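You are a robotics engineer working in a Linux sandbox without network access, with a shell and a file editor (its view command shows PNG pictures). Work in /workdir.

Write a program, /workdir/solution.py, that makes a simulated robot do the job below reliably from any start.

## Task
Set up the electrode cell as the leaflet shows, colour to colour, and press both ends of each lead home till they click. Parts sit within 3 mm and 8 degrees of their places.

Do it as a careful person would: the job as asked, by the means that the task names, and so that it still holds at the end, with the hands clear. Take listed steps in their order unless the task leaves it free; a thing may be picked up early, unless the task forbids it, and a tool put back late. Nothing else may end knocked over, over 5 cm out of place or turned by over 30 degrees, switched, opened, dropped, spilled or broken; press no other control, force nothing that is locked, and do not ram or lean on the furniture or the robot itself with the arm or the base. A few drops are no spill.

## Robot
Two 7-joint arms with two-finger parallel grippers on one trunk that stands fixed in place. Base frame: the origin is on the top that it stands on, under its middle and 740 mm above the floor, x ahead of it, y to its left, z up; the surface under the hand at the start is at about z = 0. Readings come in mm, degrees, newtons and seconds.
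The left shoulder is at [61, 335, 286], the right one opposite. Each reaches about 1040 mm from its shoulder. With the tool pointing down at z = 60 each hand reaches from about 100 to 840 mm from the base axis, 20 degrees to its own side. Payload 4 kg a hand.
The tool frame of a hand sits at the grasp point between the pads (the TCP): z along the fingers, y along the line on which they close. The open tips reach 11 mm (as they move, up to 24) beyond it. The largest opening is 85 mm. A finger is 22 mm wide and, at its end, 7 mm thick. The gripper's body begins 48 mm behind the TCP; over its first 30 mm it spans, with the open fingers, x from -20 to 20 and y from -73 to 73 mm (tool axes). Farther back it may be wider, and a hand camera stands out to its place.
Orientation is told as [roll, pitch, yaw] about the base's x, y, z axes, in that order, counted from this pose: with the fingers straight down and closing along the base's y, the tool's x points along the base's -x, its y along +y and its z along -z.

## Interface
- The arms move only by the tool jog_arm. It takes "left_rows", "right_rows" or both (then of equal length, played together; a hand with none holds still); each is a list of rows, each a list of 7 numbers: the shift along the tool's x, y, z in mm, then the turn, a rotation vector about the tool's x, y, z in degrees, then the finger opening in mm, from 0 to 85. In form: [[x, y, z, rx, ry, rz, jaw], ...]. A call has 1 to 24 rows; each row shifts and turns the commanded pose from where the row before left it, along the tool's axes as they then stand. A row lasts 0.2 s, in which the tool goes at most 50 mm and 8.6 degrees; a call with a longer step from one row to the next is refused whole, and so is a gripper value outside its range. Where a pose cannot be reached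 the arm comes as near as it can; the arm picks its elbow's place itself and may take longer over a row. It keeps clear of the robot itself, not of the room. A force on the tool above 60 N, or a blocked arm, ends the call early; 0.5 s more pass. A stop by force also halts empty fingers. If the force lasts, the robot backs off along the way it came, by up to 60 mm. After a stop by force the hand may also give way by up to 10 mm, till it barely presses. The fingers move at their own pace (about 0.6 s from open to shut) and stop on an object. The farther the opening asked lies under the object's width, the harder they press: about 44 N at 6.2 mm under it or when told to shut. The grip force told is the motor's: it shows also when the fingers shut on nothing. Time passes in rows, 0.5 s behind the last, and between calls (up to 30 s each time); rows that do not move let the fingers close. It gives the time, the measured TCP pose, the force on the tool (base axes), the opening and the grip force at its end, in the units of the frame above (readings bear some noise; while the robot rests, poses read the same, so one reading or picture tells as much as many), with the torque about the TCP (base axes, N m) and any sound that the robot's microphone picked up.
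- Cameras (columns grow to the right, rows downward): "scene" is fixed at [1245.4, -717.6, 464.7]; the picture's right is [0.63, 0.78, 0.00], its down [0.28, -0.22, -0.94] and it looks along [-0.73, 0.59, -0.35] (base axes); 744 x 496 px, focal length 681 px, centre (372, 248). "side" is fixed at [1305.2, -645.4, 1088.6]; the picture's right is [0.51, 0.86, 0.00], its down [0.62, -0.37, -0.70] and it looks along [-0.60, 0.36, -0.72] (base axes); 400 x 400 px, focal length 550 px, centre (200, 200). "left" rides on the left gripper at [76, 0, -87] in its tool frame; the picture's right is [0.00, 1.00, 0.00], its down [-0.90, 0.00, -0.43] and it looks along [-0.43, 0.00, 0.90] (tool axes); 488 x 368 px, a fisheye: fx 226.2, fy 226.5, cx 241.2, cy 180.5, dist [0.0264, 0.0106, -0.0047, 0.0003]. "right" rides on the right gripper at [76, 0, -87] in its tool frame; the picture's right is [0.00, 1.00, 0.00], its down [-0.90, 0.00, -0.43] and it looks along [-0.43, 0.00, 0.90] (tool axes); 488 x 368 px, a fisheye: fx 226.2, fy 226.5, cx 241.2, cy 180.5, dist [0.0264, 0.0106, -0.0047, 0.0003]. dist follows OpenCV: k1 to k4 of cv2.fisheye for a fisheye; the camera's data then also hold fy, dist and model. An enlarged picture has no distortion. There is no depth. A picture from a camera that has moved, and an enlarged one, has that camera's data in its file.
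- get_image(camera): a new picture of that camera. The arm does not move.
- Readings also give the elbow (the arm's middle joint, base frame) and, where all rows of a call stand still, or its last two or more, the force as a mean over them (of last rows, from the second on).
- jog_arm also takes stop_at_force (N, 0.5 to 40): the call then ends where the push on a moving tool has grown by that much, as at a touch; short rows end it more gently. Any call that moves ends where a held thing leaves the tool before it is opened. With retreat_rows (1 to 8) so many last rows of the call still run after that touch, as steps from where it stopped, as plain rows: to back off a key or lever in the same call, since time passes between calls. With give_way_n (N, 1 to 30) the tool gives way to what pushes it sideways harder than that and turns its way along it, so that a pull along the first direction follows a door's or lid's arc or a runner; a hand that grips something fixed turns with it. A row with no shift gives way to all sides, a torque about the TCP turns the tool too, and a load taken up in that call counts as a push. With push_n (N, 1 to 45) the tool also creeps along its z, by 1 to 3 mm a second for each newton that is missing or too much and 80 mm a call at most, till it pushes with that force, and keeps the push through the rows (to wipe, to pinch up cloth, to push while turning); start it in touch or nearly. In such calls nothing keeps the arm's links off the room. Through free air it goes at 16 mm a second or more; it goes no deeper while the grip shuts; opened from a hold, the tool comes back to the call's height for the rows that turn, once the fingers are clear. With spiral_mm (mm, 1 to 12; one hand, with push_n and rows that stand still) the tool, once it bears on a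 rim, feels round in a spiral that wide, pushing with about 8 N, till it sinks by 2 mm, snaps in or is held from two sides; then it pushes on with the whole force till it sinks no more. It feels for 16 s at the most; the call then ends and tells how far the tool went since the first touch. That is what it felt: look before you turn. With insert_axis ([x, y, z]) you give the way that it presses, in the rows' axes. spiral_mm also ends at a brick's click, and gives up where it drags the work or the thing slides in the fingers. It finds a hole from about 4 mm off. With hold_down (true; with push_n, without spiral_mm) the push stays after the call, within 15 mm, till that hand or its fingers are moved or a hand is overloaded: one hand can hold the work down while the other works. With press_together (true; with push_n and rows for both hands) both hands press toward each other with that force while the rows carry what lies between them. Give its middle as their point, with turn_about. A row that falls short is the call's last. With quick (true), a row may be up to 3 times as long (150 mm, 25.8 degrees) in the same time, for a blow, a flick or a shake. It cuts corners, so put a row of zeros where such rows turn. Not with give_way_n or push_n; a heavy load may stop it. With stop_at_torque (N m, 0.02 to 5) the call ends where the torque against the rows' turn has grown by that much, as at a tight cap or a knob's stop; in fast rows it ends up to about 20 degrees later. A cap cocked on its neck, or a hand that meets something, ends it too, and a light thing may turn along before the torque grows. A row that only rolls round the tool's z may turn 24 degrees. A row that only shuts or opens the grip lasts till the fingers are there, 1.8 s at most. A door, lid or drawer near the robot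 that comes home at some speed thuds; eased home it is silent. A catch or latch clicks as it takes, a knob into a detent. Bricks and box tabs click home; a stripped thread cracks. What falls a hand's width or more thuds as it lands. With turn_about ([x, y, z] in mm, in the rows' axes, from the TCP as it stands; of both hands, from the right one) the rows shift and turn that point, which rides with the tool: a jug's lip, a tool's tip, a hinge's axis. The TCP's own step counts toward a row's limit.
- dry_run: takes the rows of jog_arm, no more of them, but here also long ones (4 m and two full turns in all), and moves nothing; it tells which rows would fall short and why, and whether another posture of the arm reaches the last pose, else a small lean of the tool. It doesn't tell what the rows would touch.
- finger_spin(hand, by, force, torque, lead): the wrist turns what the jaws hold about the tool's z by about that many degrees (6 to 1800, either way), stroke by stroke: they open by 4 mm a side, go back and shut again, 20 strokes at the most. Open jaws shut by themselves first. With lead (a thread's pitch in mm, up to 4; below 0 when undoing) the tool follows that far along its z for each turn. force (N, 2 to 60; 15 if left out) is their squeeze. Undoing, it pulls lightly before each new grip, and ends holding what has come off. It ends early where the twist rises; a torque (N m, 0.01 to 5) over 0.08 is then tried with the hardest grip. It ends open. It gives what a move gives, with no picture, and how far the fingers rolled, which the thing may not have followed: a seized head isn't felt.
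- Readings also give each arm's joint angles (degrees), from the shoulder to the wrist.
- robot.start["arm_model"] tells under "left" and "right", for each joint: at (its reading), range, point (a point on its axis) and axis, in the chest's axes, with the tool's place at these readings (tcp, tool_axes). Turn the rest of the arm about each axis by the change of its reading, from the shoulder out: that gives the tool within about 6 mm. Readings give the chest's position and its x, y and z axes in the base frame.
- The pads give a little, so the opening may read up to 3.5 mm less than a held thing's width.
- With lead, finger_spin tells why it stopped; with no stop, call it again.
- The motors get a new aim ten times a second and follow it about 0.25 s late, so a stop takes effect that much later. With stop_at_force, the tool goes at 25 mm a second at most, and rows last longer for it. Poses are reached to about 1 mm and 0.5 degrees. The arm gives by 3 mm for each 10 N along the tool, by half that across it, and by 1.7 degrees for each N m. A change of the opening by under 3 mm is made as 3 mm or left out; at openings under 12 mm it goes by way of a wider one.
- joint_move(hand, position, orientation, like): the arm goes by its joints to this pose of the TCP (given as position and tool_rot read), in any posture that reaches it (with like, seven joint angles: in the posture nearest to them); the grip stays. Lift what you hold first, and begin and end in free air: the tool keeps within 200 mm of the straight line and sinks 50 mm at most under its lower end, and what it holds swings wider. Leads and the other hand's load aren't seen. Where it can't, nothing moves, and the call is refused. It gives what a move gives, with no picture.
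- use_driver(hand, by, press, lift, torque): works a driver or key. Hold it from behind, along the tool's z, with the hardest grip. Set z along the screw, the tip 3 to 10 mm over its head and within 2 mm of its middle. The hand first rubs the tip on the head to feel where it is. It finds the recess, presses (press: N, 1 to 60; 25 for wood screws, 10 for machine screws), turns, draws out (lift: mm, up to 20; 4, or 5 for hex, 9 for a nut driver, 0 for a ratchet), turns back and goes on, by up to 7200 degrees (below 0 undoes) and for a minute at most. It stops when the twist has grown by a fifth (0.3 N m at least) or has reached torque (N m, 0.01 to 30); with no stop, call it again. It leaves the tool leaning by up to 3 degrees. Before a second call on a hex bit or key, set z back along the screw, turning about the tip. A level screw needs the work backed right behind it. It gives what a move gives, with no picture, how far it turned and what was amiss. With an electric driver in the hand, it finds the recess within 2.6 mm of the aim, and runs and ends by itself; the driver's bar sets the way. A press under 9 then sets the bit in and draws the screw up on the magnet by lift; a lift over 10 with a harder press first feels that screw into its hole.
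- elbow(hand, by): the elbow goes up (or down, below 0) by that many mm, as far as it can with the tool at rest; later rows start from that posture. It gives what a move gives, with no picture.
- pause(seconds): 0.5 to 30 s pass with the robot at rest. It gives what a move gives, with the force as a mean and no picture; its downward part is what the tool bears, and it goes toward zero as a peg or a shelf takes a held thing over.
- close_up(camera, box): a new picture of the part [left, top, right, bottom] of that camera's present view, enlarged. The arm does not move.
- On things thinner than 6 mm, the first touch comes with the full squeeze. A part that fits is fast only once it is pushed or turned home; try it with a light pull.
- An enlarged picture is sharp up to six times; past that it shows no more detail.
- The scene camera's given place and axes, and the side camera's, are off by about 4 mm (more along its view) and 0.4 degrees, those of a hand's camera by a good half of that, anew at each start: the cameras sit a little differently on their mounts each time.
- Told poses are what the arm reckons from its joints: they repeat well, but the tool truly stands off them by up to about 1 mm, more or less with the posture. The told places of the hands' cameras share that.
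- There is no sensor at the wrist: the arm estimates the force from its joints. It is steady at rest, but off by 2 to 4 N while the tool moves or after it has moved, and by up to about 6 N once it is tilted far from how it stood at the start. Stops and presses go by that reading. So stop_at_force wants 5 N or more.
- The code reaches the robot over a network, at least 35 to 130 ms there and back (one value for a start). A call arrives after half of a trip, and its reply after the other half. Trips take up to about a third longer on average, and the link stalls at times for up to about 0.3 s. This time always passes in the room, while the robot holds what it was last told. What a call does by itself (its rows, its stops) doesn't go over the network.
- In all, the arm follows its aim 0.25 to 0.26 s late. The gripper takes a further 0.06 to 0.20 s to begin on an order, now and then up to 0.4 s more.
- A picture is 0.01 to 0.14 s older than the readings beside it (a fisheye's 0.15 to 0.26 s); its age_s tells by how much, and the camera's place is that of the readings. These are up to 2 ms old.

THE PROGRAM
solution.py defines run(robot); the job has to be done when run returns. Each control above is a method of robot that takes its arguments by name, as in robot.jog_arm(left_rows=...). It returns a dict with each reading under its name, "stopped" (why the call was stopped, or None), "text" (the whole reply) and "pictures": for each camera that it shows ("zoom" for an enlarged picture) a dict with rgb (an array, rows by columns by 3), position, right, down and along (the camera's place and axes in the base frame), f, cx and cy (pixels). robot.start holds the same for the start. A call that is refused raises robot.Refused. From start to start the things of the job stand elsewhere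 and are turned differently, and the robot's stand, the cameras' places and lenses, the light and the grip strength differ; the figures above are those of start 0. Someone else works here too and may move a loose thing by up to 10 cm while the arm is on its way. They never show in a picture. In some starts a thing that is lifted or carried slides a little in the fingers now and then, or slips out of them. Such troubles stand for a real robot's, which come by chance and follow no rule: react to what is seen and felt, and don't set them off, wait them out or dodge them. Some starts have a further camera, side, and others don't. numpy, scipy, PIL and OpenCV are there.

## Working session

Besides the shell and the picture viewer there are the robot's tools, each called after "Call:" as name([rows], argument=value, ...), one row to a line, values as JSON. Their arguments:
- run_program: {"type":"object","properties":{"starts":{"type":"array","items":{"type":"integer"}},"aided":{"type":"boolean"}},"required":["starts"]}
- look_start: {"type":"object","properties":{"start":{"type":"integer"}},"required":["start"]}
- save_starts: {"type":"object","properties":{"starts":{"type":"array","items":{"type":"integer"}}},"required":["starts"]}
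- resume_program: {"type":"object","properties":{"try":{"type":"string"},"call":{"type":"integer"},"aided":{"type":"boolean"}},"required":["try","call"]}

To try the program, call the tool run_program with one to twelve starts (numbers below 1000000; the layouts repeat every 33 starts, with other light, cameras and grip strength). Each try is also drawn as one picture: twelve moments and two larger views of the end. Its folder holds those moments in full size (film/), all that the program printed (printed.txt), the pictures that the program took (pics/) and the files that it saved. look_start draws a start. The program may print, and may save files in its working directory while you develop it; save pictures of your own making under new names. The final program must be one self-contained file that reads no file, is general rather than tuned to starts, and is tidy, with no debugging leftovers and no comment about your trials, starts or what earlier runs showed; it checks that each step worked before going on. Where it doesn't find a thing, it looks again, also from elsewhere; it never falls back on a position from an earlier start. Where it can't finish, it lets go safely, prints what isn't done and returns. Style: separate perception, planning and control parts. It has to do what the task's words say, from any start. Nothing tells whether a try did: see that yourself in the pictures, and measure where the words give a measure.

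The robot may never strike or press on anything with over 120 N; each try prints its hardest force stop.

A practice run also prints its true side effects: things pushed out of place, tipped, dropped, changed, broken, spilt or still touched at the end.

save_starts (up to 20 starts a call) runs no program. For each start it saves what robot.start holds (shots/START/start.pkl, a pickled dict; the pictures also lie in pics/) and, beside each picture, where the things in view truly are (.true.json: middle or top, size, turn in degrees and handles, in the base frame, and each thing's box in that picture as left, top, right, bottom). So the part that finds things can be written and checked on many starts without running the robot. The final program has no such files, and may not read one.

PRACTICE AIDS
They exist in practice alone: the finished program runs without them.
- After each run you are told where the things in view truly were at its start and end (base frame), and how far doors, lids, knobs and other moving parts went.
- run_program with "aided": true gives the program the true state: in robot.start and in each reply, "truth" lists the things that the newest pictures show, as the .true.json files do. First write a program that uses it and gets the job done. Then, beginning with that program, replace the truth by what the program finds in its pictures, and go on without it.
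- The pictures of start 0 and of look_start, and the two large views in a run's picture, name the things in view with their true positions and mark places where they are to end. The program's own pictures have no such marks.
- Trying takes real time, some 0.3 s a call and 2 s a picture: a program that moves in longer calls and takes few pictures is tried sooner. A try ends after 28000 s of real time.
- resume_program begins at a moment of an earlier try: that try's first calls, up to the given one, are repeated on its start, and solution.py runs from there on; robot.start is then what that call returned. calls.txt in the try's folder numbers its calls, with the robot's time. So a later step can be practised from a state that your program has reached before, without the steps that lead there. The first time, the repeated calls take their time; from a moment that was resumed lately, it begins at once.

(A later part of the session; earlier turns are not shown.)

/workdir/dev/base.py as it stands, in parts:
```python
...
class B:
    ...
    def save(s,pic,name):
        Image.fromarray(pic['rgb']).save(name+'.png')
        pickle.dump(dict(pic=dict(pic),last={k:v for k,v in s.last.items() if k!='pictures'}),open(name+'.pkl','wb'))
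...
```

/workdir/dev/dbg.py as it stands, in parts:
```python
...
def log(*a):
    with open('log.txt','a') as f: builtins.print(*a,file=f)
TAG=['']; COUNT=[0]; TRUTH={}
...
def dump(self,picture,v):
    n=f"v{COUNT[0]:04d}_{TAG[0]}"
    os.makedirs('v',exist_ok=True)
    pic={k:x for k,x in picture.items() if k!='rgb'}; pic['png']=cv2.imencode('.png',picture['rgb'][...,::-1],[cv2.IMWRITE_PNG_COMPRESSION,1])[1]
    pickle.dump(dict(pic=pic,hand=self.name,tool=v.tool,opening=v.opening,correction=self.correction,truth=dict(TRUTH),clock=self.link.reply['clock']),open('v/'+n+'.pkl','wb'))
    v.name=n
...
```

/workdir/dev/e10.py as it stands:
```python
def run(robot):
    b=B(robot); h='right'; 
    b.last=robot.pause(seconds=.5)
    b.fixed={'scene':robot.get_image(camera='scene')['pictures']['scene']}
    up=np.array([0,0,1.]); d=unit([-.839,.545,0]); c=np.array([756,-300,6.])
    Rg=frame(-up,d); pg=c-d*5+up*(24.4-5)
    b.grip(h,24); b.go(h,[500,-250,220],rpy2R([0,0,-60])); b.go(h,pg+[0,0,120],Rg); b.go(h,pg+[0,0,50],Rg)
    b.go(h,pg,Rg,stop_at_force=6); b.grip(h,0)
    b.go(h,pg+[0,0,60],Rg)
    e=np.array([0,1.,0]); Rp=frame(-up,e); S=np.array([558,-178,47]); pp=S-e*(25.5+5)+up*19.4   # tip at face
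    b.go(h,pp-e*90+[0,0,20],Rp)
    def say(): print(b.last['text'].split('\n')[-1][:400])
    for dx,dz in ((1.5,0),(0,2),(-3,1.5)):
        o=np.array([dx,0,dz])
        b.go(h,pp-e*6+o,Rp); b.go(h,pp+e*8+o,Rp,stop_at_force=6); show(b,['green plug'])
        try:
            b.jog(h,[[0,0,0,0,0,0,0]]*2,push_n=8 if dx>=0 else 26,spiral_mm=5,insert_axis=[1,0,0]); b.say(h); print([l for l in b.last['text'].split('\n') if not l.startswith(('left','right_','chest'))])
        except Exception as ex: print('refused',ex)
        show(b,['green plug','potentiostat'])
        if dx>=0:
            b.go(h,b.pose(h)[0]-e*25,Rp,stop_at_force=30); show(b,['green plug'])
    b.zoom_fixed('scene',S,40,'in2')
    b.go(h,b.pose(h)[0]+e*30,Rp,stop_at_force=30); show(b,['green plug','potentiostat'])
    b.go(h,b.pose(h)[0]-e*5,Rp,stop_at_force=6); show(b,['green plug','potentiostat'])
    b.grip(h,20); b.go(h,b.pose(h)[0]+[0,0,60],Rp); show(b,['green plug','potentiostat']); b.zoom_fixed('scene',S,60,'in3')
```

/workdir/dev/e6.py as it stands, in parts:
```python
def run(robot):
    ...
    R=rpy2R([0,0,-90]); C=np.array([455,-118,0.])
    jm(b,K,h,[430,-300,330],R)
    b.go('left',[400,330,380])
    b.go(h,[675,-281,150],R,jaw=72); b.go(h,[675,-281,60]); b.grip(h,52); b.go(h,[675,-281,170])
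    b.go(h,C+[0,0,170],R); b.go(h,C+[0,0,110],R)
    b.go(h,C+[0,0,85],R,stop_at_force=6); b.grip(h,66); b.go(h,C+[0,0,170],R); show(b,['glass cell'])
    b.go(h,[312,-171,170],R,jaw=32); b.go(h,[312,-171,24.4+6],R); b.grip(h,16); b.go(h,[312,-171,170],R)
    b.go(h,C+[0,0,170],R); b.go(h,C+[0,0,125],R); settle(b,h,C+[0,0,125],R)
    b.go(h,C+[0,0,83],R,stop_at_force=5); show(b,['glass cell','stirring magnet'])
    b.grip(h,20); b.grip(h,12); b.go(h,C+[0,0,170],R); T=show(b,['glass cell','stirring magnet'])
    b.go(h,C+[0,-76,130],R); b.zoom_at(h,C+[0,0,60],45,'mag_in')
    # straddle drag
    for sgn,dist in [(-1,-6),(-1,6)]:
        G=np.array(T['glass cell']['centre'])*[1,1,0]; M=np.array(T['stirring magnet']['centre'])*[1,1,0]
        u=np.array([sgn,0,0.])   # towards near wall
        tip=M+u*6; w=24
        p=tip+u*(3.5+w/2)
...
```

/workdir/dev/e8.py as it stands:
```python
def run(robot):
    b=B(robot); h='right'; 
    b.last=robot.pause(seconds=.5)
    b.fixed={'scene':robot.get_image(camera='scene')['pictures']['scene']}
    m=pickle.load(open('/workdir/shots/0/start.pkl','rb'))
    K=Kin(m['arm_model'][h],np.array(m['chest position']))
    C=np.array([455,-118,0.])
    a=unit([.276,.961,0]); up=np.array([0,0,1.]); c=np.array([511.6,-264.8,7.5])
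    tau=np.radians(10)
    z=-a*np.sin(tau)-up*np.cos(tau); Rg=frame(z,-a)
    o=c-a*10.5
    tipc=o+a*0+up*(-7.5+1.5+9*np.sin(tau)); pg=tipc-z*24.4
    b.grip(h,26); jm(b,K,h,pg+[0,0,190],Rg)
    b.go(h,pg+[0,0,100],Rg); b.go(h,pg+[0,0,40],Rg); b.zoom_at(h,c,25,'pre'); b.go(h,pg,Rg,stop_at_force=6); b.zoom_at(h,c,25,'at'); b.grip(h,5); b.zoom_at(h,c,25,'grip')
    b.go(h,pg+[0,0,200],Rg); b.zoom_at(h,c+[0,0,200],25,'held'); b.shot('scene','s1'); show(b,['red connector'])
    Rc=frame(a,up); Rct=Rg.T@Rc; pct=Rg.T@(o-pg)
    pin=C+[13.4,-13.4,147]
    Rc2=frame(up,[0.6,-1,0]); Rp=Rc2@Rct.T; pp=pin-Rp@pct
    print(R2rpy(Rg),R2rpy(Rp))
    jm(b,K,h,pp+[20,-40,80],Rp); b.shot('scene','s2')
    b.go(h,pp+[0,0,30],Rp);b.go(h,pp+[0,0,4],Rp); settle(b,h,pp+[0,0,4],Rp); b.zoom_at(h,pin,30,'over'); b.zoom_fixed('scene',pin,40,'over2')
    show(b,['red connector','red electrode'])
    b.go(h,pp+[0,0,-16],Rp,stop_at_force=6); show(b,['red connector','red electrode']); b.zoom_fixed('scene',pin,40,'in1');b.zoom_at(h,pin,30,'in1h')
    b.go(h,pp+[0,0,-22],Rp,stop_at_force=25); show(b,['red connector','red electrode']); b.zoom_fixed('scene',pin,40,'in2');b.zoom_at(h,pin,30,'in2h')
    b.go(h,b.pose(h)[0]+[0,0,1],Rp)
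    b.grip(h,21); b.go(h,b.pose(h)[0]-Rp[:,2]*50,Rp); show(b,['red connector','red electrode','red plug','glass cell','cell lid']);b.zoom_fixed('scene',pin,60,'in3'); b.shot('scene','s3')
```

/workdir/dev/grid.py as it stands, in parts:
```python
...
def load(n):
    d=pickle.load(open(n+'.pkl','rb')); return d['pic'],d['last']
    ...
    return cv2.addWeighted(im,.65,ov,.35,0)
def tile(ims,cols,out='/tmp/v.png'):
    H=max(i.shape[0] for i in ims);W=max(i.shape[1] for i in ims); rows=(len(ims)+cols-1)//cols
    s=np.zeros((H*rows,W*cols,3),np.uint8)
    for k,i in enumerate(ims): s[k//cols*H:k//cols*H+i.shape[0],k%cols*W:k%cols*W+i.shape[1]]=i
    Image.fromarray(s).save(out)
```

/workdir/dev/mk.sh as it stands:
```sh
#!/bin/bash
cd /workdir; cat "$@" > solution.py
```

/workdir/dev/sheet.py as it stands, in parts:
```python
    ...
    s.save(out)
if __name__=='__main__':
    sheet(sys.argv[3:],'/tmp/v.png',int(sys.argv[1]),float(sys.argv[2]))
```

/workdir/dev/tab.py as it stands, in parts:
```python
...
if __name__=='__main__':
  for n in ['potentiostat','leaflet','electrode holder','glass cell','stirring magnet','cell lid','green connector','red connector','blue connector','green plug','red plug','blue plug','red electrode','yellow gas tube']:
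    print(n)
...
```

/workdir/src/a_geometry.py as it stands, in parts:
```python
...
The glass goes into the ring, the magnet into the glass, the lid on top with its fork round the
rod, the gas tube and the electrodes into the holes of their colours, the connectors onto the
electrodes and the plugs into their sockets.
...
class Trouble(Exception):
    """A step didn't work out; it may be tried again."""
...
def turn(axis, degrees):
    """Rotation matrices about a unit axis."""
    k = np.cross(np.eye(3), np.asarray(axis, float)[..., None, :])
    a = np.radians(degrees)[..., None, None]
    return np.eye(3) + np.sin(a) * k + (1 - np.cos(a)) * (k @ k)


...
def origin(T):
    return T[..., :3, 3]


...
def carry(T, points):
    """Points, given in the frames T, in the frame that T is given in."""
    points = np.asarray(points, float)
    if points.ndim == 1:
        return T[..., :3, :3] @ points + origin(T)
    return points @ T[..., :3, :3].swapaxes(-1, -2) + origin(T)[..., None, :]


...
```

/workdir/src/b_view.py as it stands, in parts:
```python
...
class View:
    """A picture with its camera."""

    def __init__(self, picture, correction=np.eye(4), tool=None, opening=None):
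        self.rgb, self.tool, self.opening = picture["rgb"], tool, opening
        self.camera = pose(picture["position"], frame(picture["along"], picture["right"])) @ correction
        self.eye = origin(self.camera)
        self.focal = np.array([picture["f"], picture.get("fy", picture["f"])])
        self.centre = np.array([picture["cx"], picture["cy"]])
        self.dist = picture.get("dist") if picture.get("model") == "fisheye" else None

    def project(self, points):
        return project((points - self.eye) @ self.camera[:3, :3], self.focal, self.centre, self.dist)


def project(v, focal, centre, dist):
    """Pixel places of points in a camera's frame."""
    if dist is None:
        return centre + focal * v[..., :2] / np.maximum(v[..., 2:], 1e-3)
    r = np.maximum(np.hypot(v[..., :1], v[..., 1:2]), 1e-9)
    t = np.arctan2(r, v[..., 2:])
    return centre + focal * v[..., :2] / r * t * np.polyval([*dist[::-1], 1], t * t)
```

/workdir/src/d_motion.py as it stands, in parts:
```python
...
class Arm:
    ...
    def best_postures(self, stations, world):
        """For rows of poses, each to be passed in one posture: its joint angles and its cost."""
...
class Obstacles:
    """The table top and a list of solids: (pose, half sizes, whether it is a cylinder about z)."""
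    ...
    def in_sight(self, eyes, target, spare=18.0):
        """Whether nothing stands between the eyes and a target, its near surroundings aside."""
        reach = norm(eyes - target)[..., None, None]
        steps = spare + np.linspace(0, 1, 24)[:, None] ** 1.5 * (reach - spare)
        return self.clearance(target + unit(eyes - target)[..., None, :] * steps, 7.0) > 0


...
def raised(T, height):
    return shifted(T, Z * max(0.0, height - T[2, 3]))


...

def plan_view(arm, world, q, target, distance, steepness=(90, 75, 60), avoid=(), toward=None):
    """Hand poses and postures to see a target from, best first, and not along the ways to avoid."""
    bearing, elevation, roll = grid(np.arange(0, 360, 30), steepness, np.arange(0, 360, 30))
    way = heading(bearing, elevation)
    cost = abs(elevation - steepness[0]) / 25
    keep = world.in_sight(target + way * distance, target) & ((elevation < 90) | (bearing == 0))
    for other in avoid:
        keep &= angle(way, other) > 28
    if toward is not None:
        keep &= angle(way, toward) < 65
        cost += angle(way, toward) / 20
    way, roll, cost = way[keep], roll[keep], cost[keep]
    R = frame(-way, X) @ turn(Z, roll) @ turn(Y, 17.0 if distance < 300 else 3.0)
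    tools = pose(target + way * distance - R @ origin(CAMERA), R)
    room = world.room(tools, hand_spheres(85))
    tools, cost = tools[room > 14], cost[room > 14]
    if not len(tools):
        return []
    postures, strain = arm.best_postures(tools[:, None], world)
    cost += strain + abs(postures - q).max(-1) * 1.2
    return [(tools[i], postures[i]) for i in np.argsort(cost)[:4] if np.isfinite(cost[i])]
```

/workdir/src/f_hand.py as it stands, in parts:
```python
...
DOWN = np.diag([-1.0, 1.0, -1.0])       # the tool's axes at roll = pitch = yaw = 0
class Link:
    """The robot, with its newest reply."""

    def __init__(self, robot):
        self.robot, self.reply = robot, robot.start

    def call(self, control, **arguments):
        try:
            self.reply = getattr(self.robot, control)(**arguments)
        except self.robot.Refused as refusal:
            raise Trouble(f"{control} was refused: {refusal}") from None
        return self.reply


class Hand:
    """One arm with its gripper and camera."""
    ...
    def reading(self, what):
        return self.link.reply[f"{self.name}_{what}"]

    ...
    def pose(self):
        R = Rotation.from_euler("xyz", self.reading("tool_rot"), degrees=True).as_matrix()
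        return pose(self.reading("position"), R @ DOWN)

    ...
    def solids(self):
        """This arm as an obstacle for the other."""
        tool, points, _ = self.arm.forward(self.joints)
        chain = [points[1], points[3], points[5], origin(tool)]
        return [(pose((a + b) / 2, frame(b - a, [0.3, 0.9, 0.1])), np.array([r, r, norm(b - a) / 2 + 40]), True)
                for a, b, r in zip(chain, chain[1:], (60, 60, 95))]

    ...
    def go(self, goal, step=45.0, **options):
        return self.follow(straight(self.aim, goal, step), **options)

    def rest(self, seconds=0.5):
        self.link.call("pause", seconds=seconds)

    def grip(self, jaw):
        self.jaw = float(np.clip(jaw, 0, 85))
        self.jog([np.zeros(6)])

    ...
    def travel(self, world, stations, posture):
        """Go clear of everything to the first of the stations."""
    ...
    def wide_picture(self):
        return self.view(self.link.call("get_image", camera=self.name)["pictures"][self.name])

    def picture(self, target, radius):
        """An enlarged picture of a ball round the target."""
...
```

```bash
cd /workdir; python3 - <<'EOF'
s=open('src/f_hand.py').read()
s=s.replace('''    """The robot, with its newest reply."""

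    def __init__(self, robot):
        self.robot, self.reply = robot, robot.start
''','''    """The robot, with its newest reply and readings."""

    def __init__(self, robot):
        self.robot, self.reply, self.readings = robot, robot.start, dict(robot.start)
''').replace('''from None
        return self.reply''','''from None
        self.readings.update(self.reply)
        return self.reply''').replace('self.link.reply[f"{self.name}_{what}"]','self.link.readings[f"{self.name}_{what}"]')
open('src/f_hand.py','w').write(s)
s=open('dev/dbg.py').read().replace("self.link.reply['clock']","self.link.readings['clock']"); open('dev/dbg.py','w').write(s)
EOF
cat > dev/s1.py <<'EOF'

def run(robot):
    link=Link(robot); hands={n:Hand(link,n) for n in('left','right')}
    for t in robot.start.get('truth',[]): TRUTH[t['name']]=t
    fixed=[(pose([60,s*330,165]),np.array([52,52,170.]),True) for s in(-1,1)]+[(pose([0,0,75]),np.array([75,75,75.]),True),(pose([0,0,500]),np.array([30,30,500.]),True)]
    slab=[(pose([650,0,0]),np.array([500,600,270.]),False)]
    for h in hands.values():
        h.go(raised(h.aim,400))
    def park(h,o):
        T=pose([330,np.sign(h.arm.shoulder[1])*350,480],DOWN@turn(Z,90)); W=Obstacles(fixed+slab+o.solids())
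        c=pose(origin(T),DOWN@turn(Z,np.arange(0,360,30.))); q,cost=h.arm.best_postures(c[:,None],W); i=np.argmin(cost+abs(q-h.joints).max(-1))
        h.travel(W,[c[i]],q[i])
    L,R=hands['left'],hands['right']
    if TRUTH['potentiostat']['centre'][1]>0: L,R=R,L
    for h,o in((L,R),(R,L)):
        if h is L: park(R,L)
        for s in(-1,1):
            TAG[0]='finger'; h.picture(carry(h.pose,[5,s*48,-8]),28)
        for x in(860,520,180):
            t=np.array([x,np.sign(h.arm.shoulder[1])*170,0.])
            T,q=plan_view(h.arm,Obstacles(fixed+o.solids()),h.joints,t,520)[0]
            h.travel(Obstacles(fixed+slab+o.solids()),[T],q)
            h.rest(); TAG[0]='wide'; h.wide_picture(); TAG[0]='tile'; h.picture(t,260)
        if h is L: park(L,R)
    def tp(n): t=TRUTH[n]; return pose([*t['centre'][:2],0],turn(Z,t['yaw']))
    def world():
        P,F,H=tp('potentiostat'),tp('leaflet'),tp('electrode holder')
        S=[(P@pose([0,0,17.5]),np.array([140,60,17.5]),False),(P@pose([70,0,42.5]),np.array([70,60,42.5]),False),(P@pose([-75,45,55]),np.array([4,4,56.]),True),
           (F@pose([0,-32,132],turn(X,-26)),np.array([212,8,150.]),False),(F@pose([0,60,130]),np.array([212,36,135.]),False),(H@pose([0,0,27]),np.array([88,35,27.]),False),(H@pose([0,0,70]),np.array([66,6,24.]),False),
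           (tp('glass cell')@pose([0,0,30]),np.array([28,28,30.]),True)]
        return Obstacles(fixed+S+L.solids())
    h=R; P=tp('potentiostat')
    jobs=[('ring',carry(P,[-75,10,47]),220,75,2,(90,75,60),None),('sockets',carry(P,[70,-61,48]),240,85,1,(40,55),carry(P,[0,-1,1])-origin(P))]
    for n,r,k in[('electrode holder',100,2),('glass cell',55,2),('cell lid',65,1),('stirring magnet',35,1)]+[(c+' '+e,45,2) for c in('red','green','blue') for e in('connector','plug')]:
        jobs.append((n,None,260 if r>90 else 200,r,k,(65,78,50) if k==2 else (90,75,60),None))
    for n,t,d,r,k,st,tw in jobs:
        av=[]
        for i in range(k):
            if n in TRUTH: t=np.array(TRUTH[n]['centre'])+(Z*45 if 'holder' in n else 0)
            if t is None: log('no truth',n); break
            W=world(); v=plan_view(h.arm,W,h.joints,t,d,st,av,tw)
            try:
                if not v: raise Trouble('no view')
                h.travel(W,[v[0][0]],v[0][1])
            except Trouble as e: log(n,e); continue
            h.rest(); TAG[0]=n.replace(' ','-'); p=h.picture(t,r); av.append(p.eye-t)
    log('cpu',time.process_time())
EOF
dev/mk.sh src/a_geometry.py src/b_view.py src/d_motion.py src/f_hand.py dev/dbg.py dev/s1.py
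```

```text
(no output)
```

Call:
run_program(starts=[8], aided=true)

```text
start 8: the program ran to its end; ended at 96 s after 84 calls; force stops 0; side effects: none; picture: runs/017_start8/film.png
truly, at the start (base frame, mm): glass cell middle [864.0, 135.0, 30.0], turned 52.0 degrees; stirring magnet middle [332.0, 349.0, 6.0], turned -173.0 degrees; cell lid middle [448.0, 279.0, 11.0], turned -178.0 degrees; green electrode middle [716.0, 38.0, 51.0], turned -178.0 degrees; red electrode middle [796.0, 41.0, 51.0], turned -178.0 degrees; blue electrode middle [676.0, 36.0, 51.0], turned -178.0 degrees; yellow gas tube middle [756.0, 39.0, 52.0], turned -178.0 degrees; green connector middle [273.0, 114.0, 8.0], turned -150.0 degrees; green plug middle [276.0, 250.0, 6.0], turned 96.0 degrees; red connector middle [212.0, 363.0, 8.0], turned 0.0 degrees; red plug middle [274.0, 164.0, 6.0], turned 89.0 degrees; blue connector middle [379.0, 329.0, 7.0], turned -119.0 degrees; blue plug middle [252.0, 67.0, 6.0], turned -69.0 degrees; leaflet middle [392.0, -95.0, 133.0], turned 170.0 degrees; potentiostat middle [470.0, 118.0, 56.0], turned 180.0 degrees; blue lead middle [258.0, 186.0, 4.0]
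truly, at the end (base frame, mm): glass cell middle [864.0, 135.0, 30.0], turned 52.0 degrees; stirring magnet middle [332.0, 349.0, 6.0], turned -173.0 degrees; cell lid middle [448.0, 279.0, 11.0], turned -178.0 degrees; green electrode middle [716.0, 38.0, 51.0], turned -178.0 degrees; red electrode middle [796.0, 41.0, 51.0], turned -178.0 degrees; blue electrode middle [676.0, 36.0, 51.0], turned -178.0 degrees; yellow gas tube middle [756.0, 39.0, 52.0], turned -178.0 degrees; green connector middle [273.0, 114.0, 8.0], turned -150.0 degrees; green plug middle [276.0, 250.0, 6.0], turned 96.0 degrees; red connector middle [212.0, 363.0, 8.0], turned 0.0 degrees; red plug middle [274.0, 164.0, 6.0], turned 89.0 degrees; blue connector middle [379.0, 329.0, 7.0], turned -119.0 degrees; blue plug middle [252.0, 67.0, 6.0], turned -69.0 degrees; blue lead middle [258.0, 186.0, 4.0]; green lead middle [198.0, 208.0, 3.0]; red lead middle [201.0, 235.0, 4.0]
```

```bash
cd /workdir; cut -c1-170 runs/017_start8/log.txt | sed 's/ F \[[^]]*\] o 85.2//'
```

```text
  #1 t1.2 jog_a l3 [441.9, 315.4, 400.9] [0, 0, 0] q [-48, 24, -78, 78, 24, 96, 153] F [-1.8, 0.0, 0.3] o 85.0  
  #2 t2.1 jog_a r2 [373.9, -44.2, 400.2] [0, 0, 0] q [34, 16, -12, 71, 3, 93, 135] F [-0.2, -0.1, 0.7] o 85.0  
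  #3 t5.1 jog_a l12 [330.2, 349.8, 480.6] [0, 0, 90] q [-77, -8, -59, 78, -7, 106, 106] F [-0.5, -1.8, 1.2] o 85.0  
  #6 t8.2 jog_a r11 [676.5, -232.3, 389.2] [26, -12, -62] q [14, 23, 7, 70, -2, 59, 113] F [0.8, -0.1, 0.8] o 85.0  
  #10 t11.4 jog_a r6 [442.8, -232.0, 423.2] [13, -5, -60] q [18, 1, 3, 86, 1, 79, 105] F [0.3, -1.1, 2.2] o 85.0  
  #14 t14.5 jog_a r6 [241.2, -206.4, 429.4] [0, 3, -30] q [25, -12, -4, 94, -4, 99, 121] F [-0.3, 0.0, 1.3] o 85.0  
  #18 t17.9 jog_a r8 [330.1, -350.8, 479.9] [0, 0, -90] q [8, -5, 11, 79, 1, 106, 93] F [-0.4, -0.6, 2.3] o 85.0  
  #21 t20.5 jog_a l9 [642.1, 332.0, 340.1] [-15, 29, 119] q [-46, 30, -56, 83, 10, 51, 53] F [-0.8, -0.7, 3.4] o 85.0  
  #25 t23.5 jog_a l5 [484.5, 231.8, 430.0] [0, 3, 120] q [-19, 22, -51, 64, 16, 98, 33] F [-0.8, -1.3, 0.5] o 85.0  
  #29 t26.9 jog_a l8 [179.2, 241.2, 429.8] [0, 3, 90] q [-29, -29, -23, 101, -15, 106, 94] F [0.4, -1.4, 2.9] o 85.0  
  #33 t31.2 jog_a l11 [545.3, 155.4, 161.9] [0, 17, 90] q [-14, 40, -39, 90, 9, 52, 68] F [-2.8, 0.9, 2.6] o 85.0  
  #36 t34.5 jog_a l8 [517.2, 116.8, 168.0] [-13, -10, 56] q [9, 30, -31, 102, 37, 44, 65] F [-0.5, -0.3, 2.7] o 85.0  
  #39 t41.0 jog_a l24 [422.5, 251.7, 163.4] [33, -13, -170] q [-30, 31, -22, 110, -26, 56, 13] F [-1.9, -1.9, 1.1] o 85.0  
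  #40 t42.0 jog_a l2 [413.8, 263.4, 163.4] [32, -22, -161] q [-32, 32, -21, 110, -27, 60, 5] F [-0.8, -0.6, 0.1] o 85.0  
electrode holder no view
electrode holder no view
glass cell no view
glass cell no view
  #43 t45.9 jog_a l11 [433.0, 302.9, 113.1] [7, 4, 151] q [-19, 27, -22, 116, 2, 38, 27] F [0.2, -0.2, 3.6] o 85.0  
  #46 t48.2 jog_a l3 [343.5, 373.3, 109.1] [15, -9, 151] q [-28, 29, -19, 117, 4, 52, 35] F [-0.9, -0.9, 0.0] o 85.0  
  #49 t50.6 jog_a l3 [241.5, 387.7, 107.1] [20, -18, 150] q [-31, 27, -16, 126, 7, 54, 37] F [-1.0, -0.4, 1.6] o 85.0  
  #52 t54.9 jog_a l13 [265.1, 348.5, 98.8] [32, -8, 69] q [-12, 37, -34, 123, 30, 63, 65] F [-2.0, 0.4, 2.3] o 85.0  
  #55 t58.8 jog_a l10 [287.0, 182.6, 109.8] [11, -6, 124] q [2, 25, -31, 125, 7, 43, 20] F [-2.4, 0.8, 1.2] o 85.0  
  #58 t62.9 jog_a l12 [292.4, 182.1, 109.5] [5, -23, -157] q [3, 26, -13, 124, -16, 46, -27] F [-2.8, -0.1, 1.4] o 85.0  
  #61 t65.6 jog_a l4 [275.9, 90.9, 111.8] [-12, -5, -151] q [51, 28, 7, 114, -6, 52, -69] F [-1.3, 0.8, 0.8] o 85.0  
  #64 t69.5 jog_a l11 [232.3, 96.3, 103.8] [-22, 4, 146] q [74, 25, 2, 126, 27, 44, -62] F [-0.4, -0.4, 3.6] o 85.0  
  #67 t73.5 jog_a l11 [273.0, 204.4, 101.7] [-22, 4, -152] q [55, 27, 15, 124, 7, 49, -75] F [-1.6, -0.1, 3.2] o 85.0  
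  #70 t79.0 jog_a l18 [318.6, 246.2, 102.7] [-21, 3, -66] q [31, 31, 32, 120, -26, 58, -96] F [-2.3, -1.6, 1.1] o 85.0  
  #73 t81.7 jog_a l5 [399.3, 321.1, 110.9] [-12, -6, -94] q [17, 30, 27, 112, -20, 55, -64] F [-2.4, -1.3, 0.7] o 85.0  
  #76 t84.8 jog_a l7 [392.0, 268.4, 92.7] [-26, 17, -125] q [47, 41, 30, 106, 3, 59, -80] F [-2.4, 2.7, 2.4] o 85.0  
  #79 t88.7 jog_a l11 [264.7, 49.9, 109.7] [-11, -5, -124] q [59, 29, 17, 113, -20, 51, -85] F [-2.5, 1.0, 1.9] o 85.0  
  #82 t94.5 jog_a l20 [248.8, 69.9, 112.2] [-1, -8, 122] q [52, 25, -4, 118, 4, 45, -2] F [-1.3, -0.3, 3.4] o 85.0  
cpu 2.692247492
```

```bash
cd /workdir; cat > dev/lib.py <<'EOF'
import pickle,glob,sys,time,os
def src(*names):
    return ''.join(open(f).read() for f in sorted(glob.glob('/workdir/src/*.py')) if not names or os.path.basename(f)[0] in names)
exec(compile(src(),'SRC','exec'))
from PIL import Image
def loadv(f,correction=None):
    d=pickle.load(open(f,'rb')); p=d['pic']; p['rgb']=np.ascontiguousarray(cv2.imdecode(p['png'],1)[...,::-1])
    v=View(p,d['correction'] if correction is None else correction[d['hand']],d['tool'],d['opening']); v.truth=d['truth']; v.hand=d['hand']; v.name=os.path.basename(f)[:-4]; v.file=f; v.clock=d['clock']
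    return v
def views(run,tag='',correction=None): return [loadv(f,correction) for f in sorted(glob.glob(f'/workdir/runs/{run}/v/v*_{tag}*.pkl'))]
def tile(ims,cols,scale=1,out='/tmp/v.png',names=None):
    ims=[(np.clip(i,0,1)*255).astype(np.uint8) if i.dtype!=np.uint8 else i for i in ims]
    ims=[np.dstack([i]*3) if i.ndim==2 else i for i in ims]
    ims=[cv2.resize(i,None,fx=scale,fy=scale,interpolation=cv2.INTER_AREA if scale<1 else cv2.INTER_CUBIC) if scale!=1 else i.copy() for i in ims]
    H=max(i.shape[0] for i in ims);W=max(i.shape[1] for i in ims); rows=(len(ims)+cols-1)//cols
    s=np.zeros((H*rows,W*cols,3),np.uint8)
    for k,i in enumerate(ims):
        if names: cv2.putText(i,str(names[k]),(2,12),0,.42,(255,255,0))
        s[k//cols*H:k//cols*H+i.shape[0],k%cols*W:k%cols*W+i.shape[1]]=i
    Image.fromarray(s).save(out)
def dots(im,v,P,col=(0,255,255),r=1):
    for u in v.project(np.asarray(P,float).reshape(-1,3)):
        if np.all(np.abs(u)<5000): cv2.circle(im,tuple(((u-.5)*16).astype(int).tolist()),r*12,col,-1,cv2.LINE_AA,4)
    return im
if __name__=='__main__':
    V=[v for t in sys.argv[4:] or [''] for v in views(sys.argv[1],t)]
    tile([v.rgb for v in V],int(sys.argv[2]),float(sys.argv[3]),names=[v.name for v in V])
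EOF
python3 dev/lib.py 017_start8 6 0.68
```

```text
(no output)
```

View /tmp/v.png

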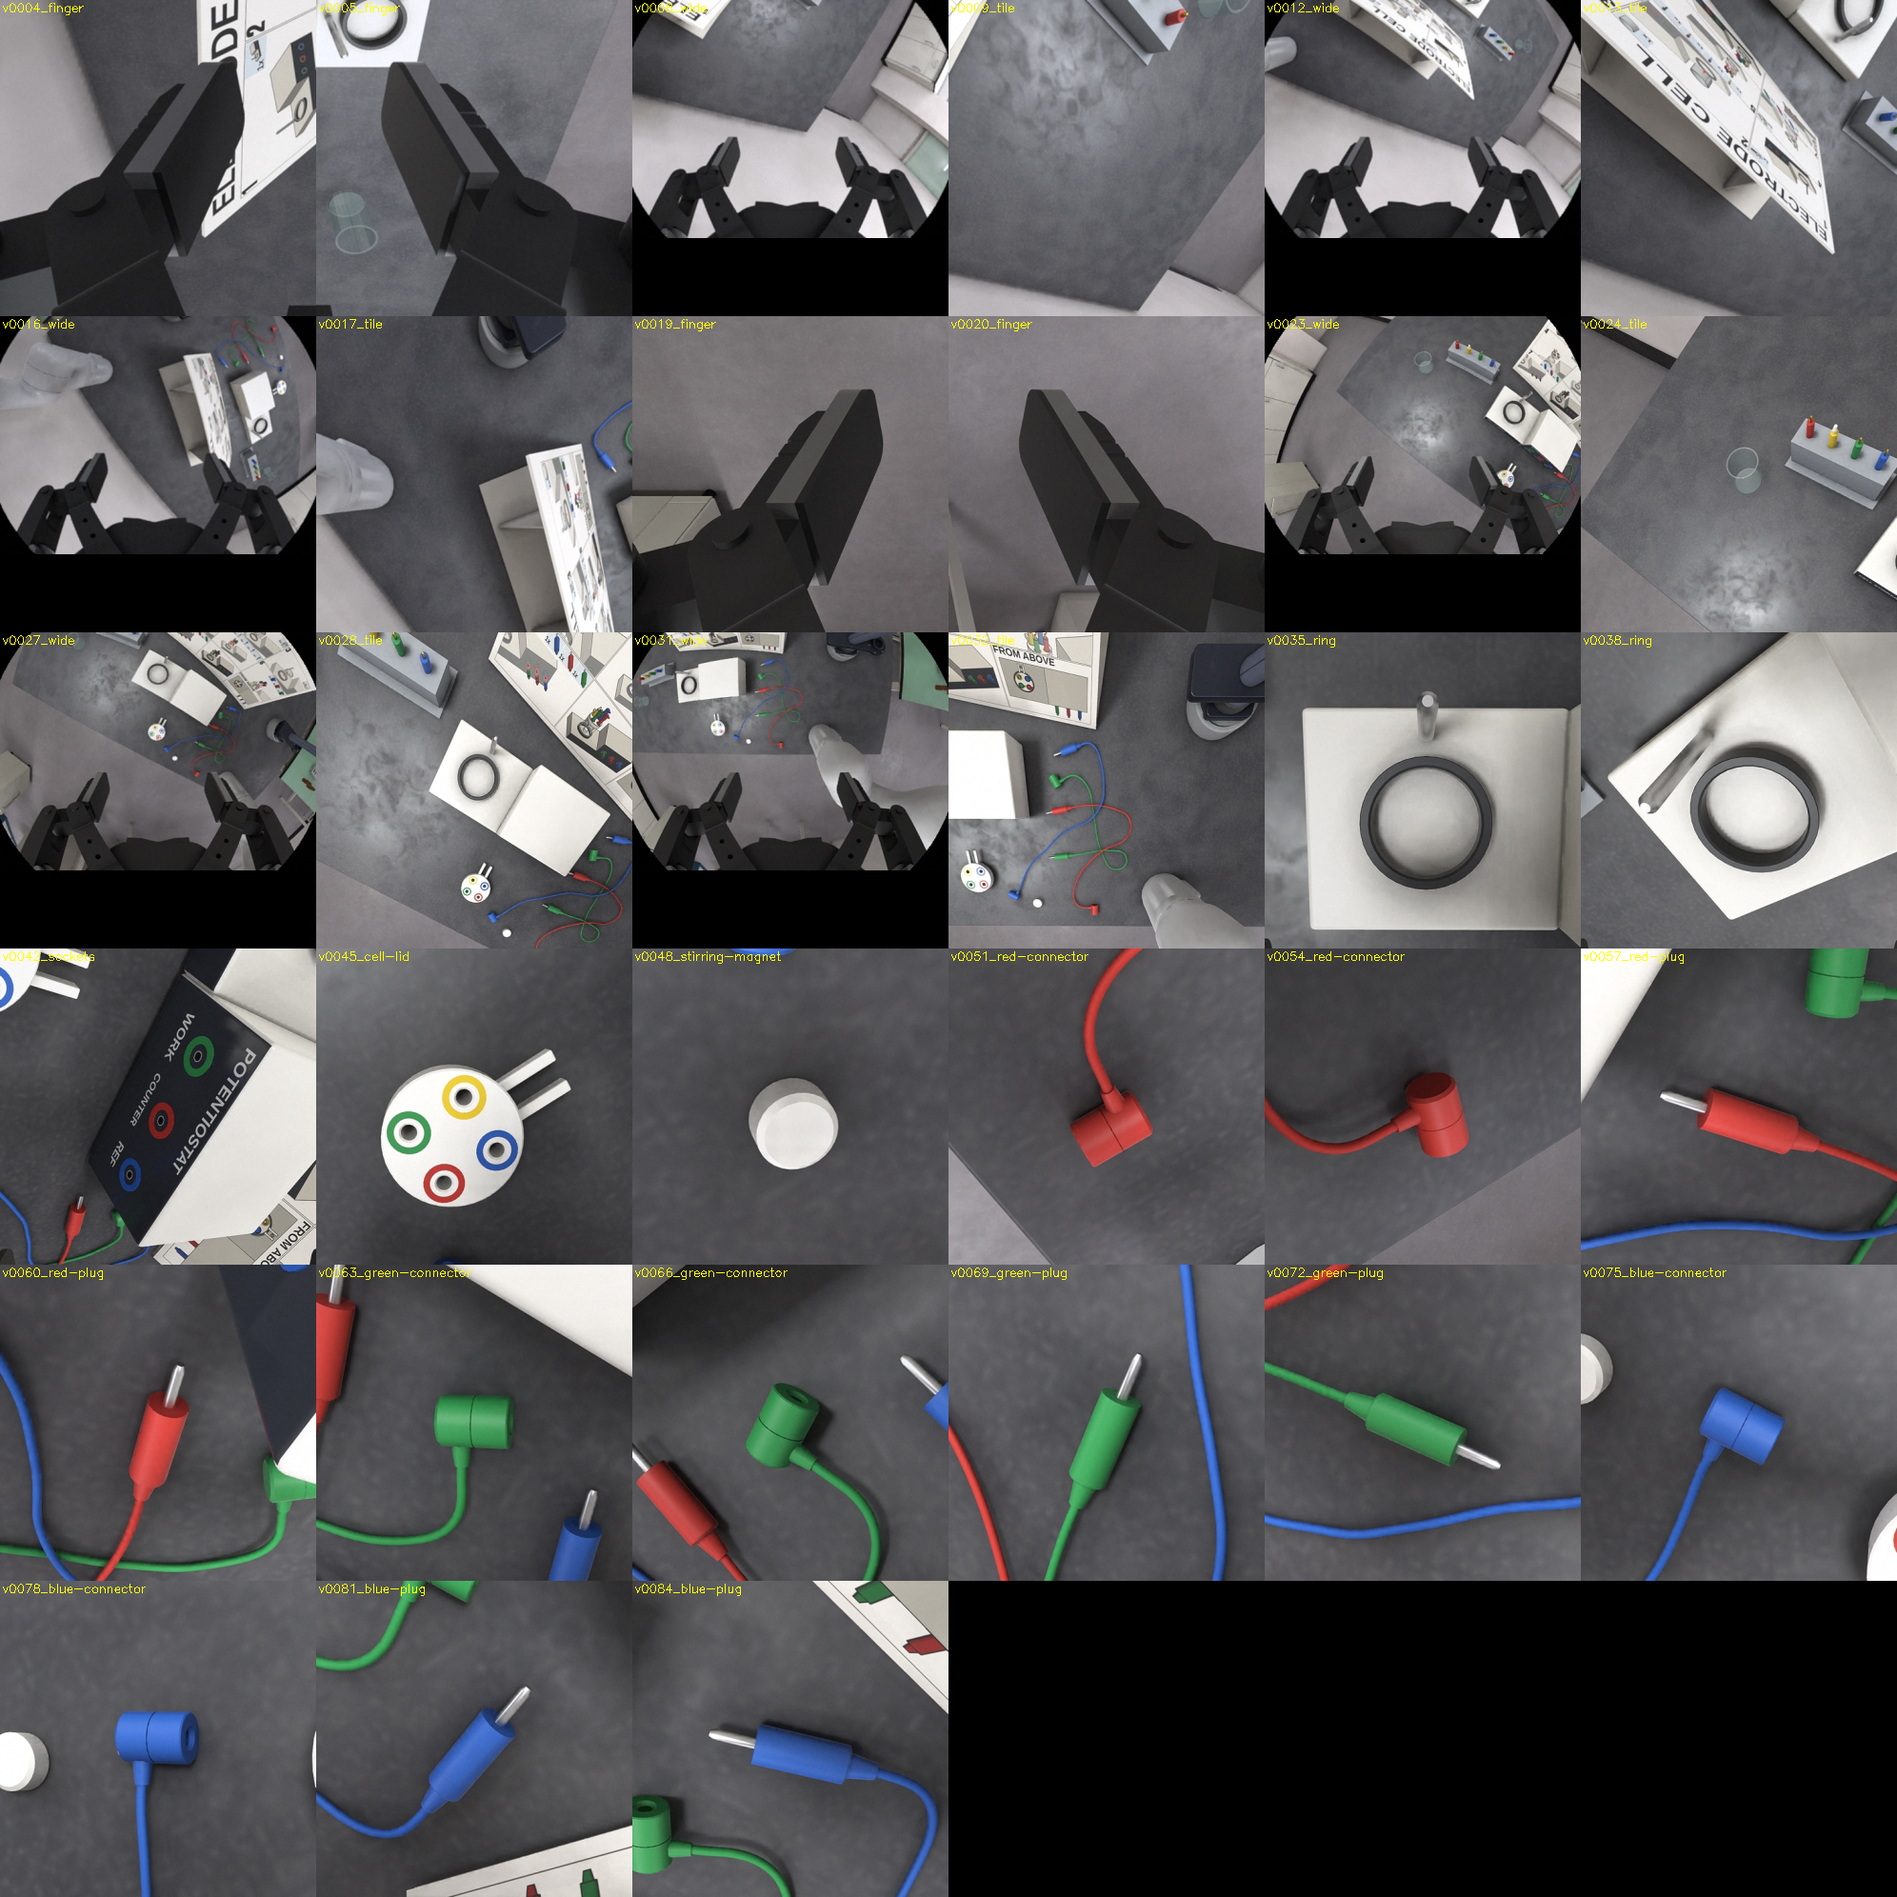

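```bash
cd /workdir; python3 - <<'EOF'
s=open('dev/s1.py').read()
s=s.replace("""        for s in(-1,1):
            TAG[0]='finger'; h.picture(carry(h.pose,[5,s*48,-8]),28)
""","")
s=s.replace("h.picture(t,260)\n","""h.picture(t,260)
            if x==860:
                for s in(-1,1): TAG[0]='finger'; h.picture(carry(h.pose,[5,s*48,-8]),28)
                h.grip(26); h.rest(); TAG[0]='pads'; h.picture(carry(h.pose,[5,0,5]),30); h.grip(85)
""")
s=s.replace("def world():","def world(skip=''):").replace("return Obstacles(fixed+S+L.solids())","return Obstacles(fixed+S+L.solids())").replace("v=plan_view(h.arm,W,h.joints,t,d,st,av,tw)","v=plan_view(h.arm,W,h.joints,t,d,st,av,tw,spare=55 if n in('electrode holder','glass cell') else 18)")
open('dev/s1.py','w').write(s)
s=open('src/d_motion.py').read()
s=s.replace("avoid=(), toward=None):","avoid=(), toward=None, spare=18.0):").replace("world.in_sight(target + way * distance, target)","world.in_sight(target + way * distance, target, spare)")
open('src/d_motion.py','w').write(s)
EOF
dev/mk.sh src/a_geometry.py src/b_view.py src/d_motion.py src/f_hand.py dev/dbg.py dev/s1.py
```

```text
(no output)
```

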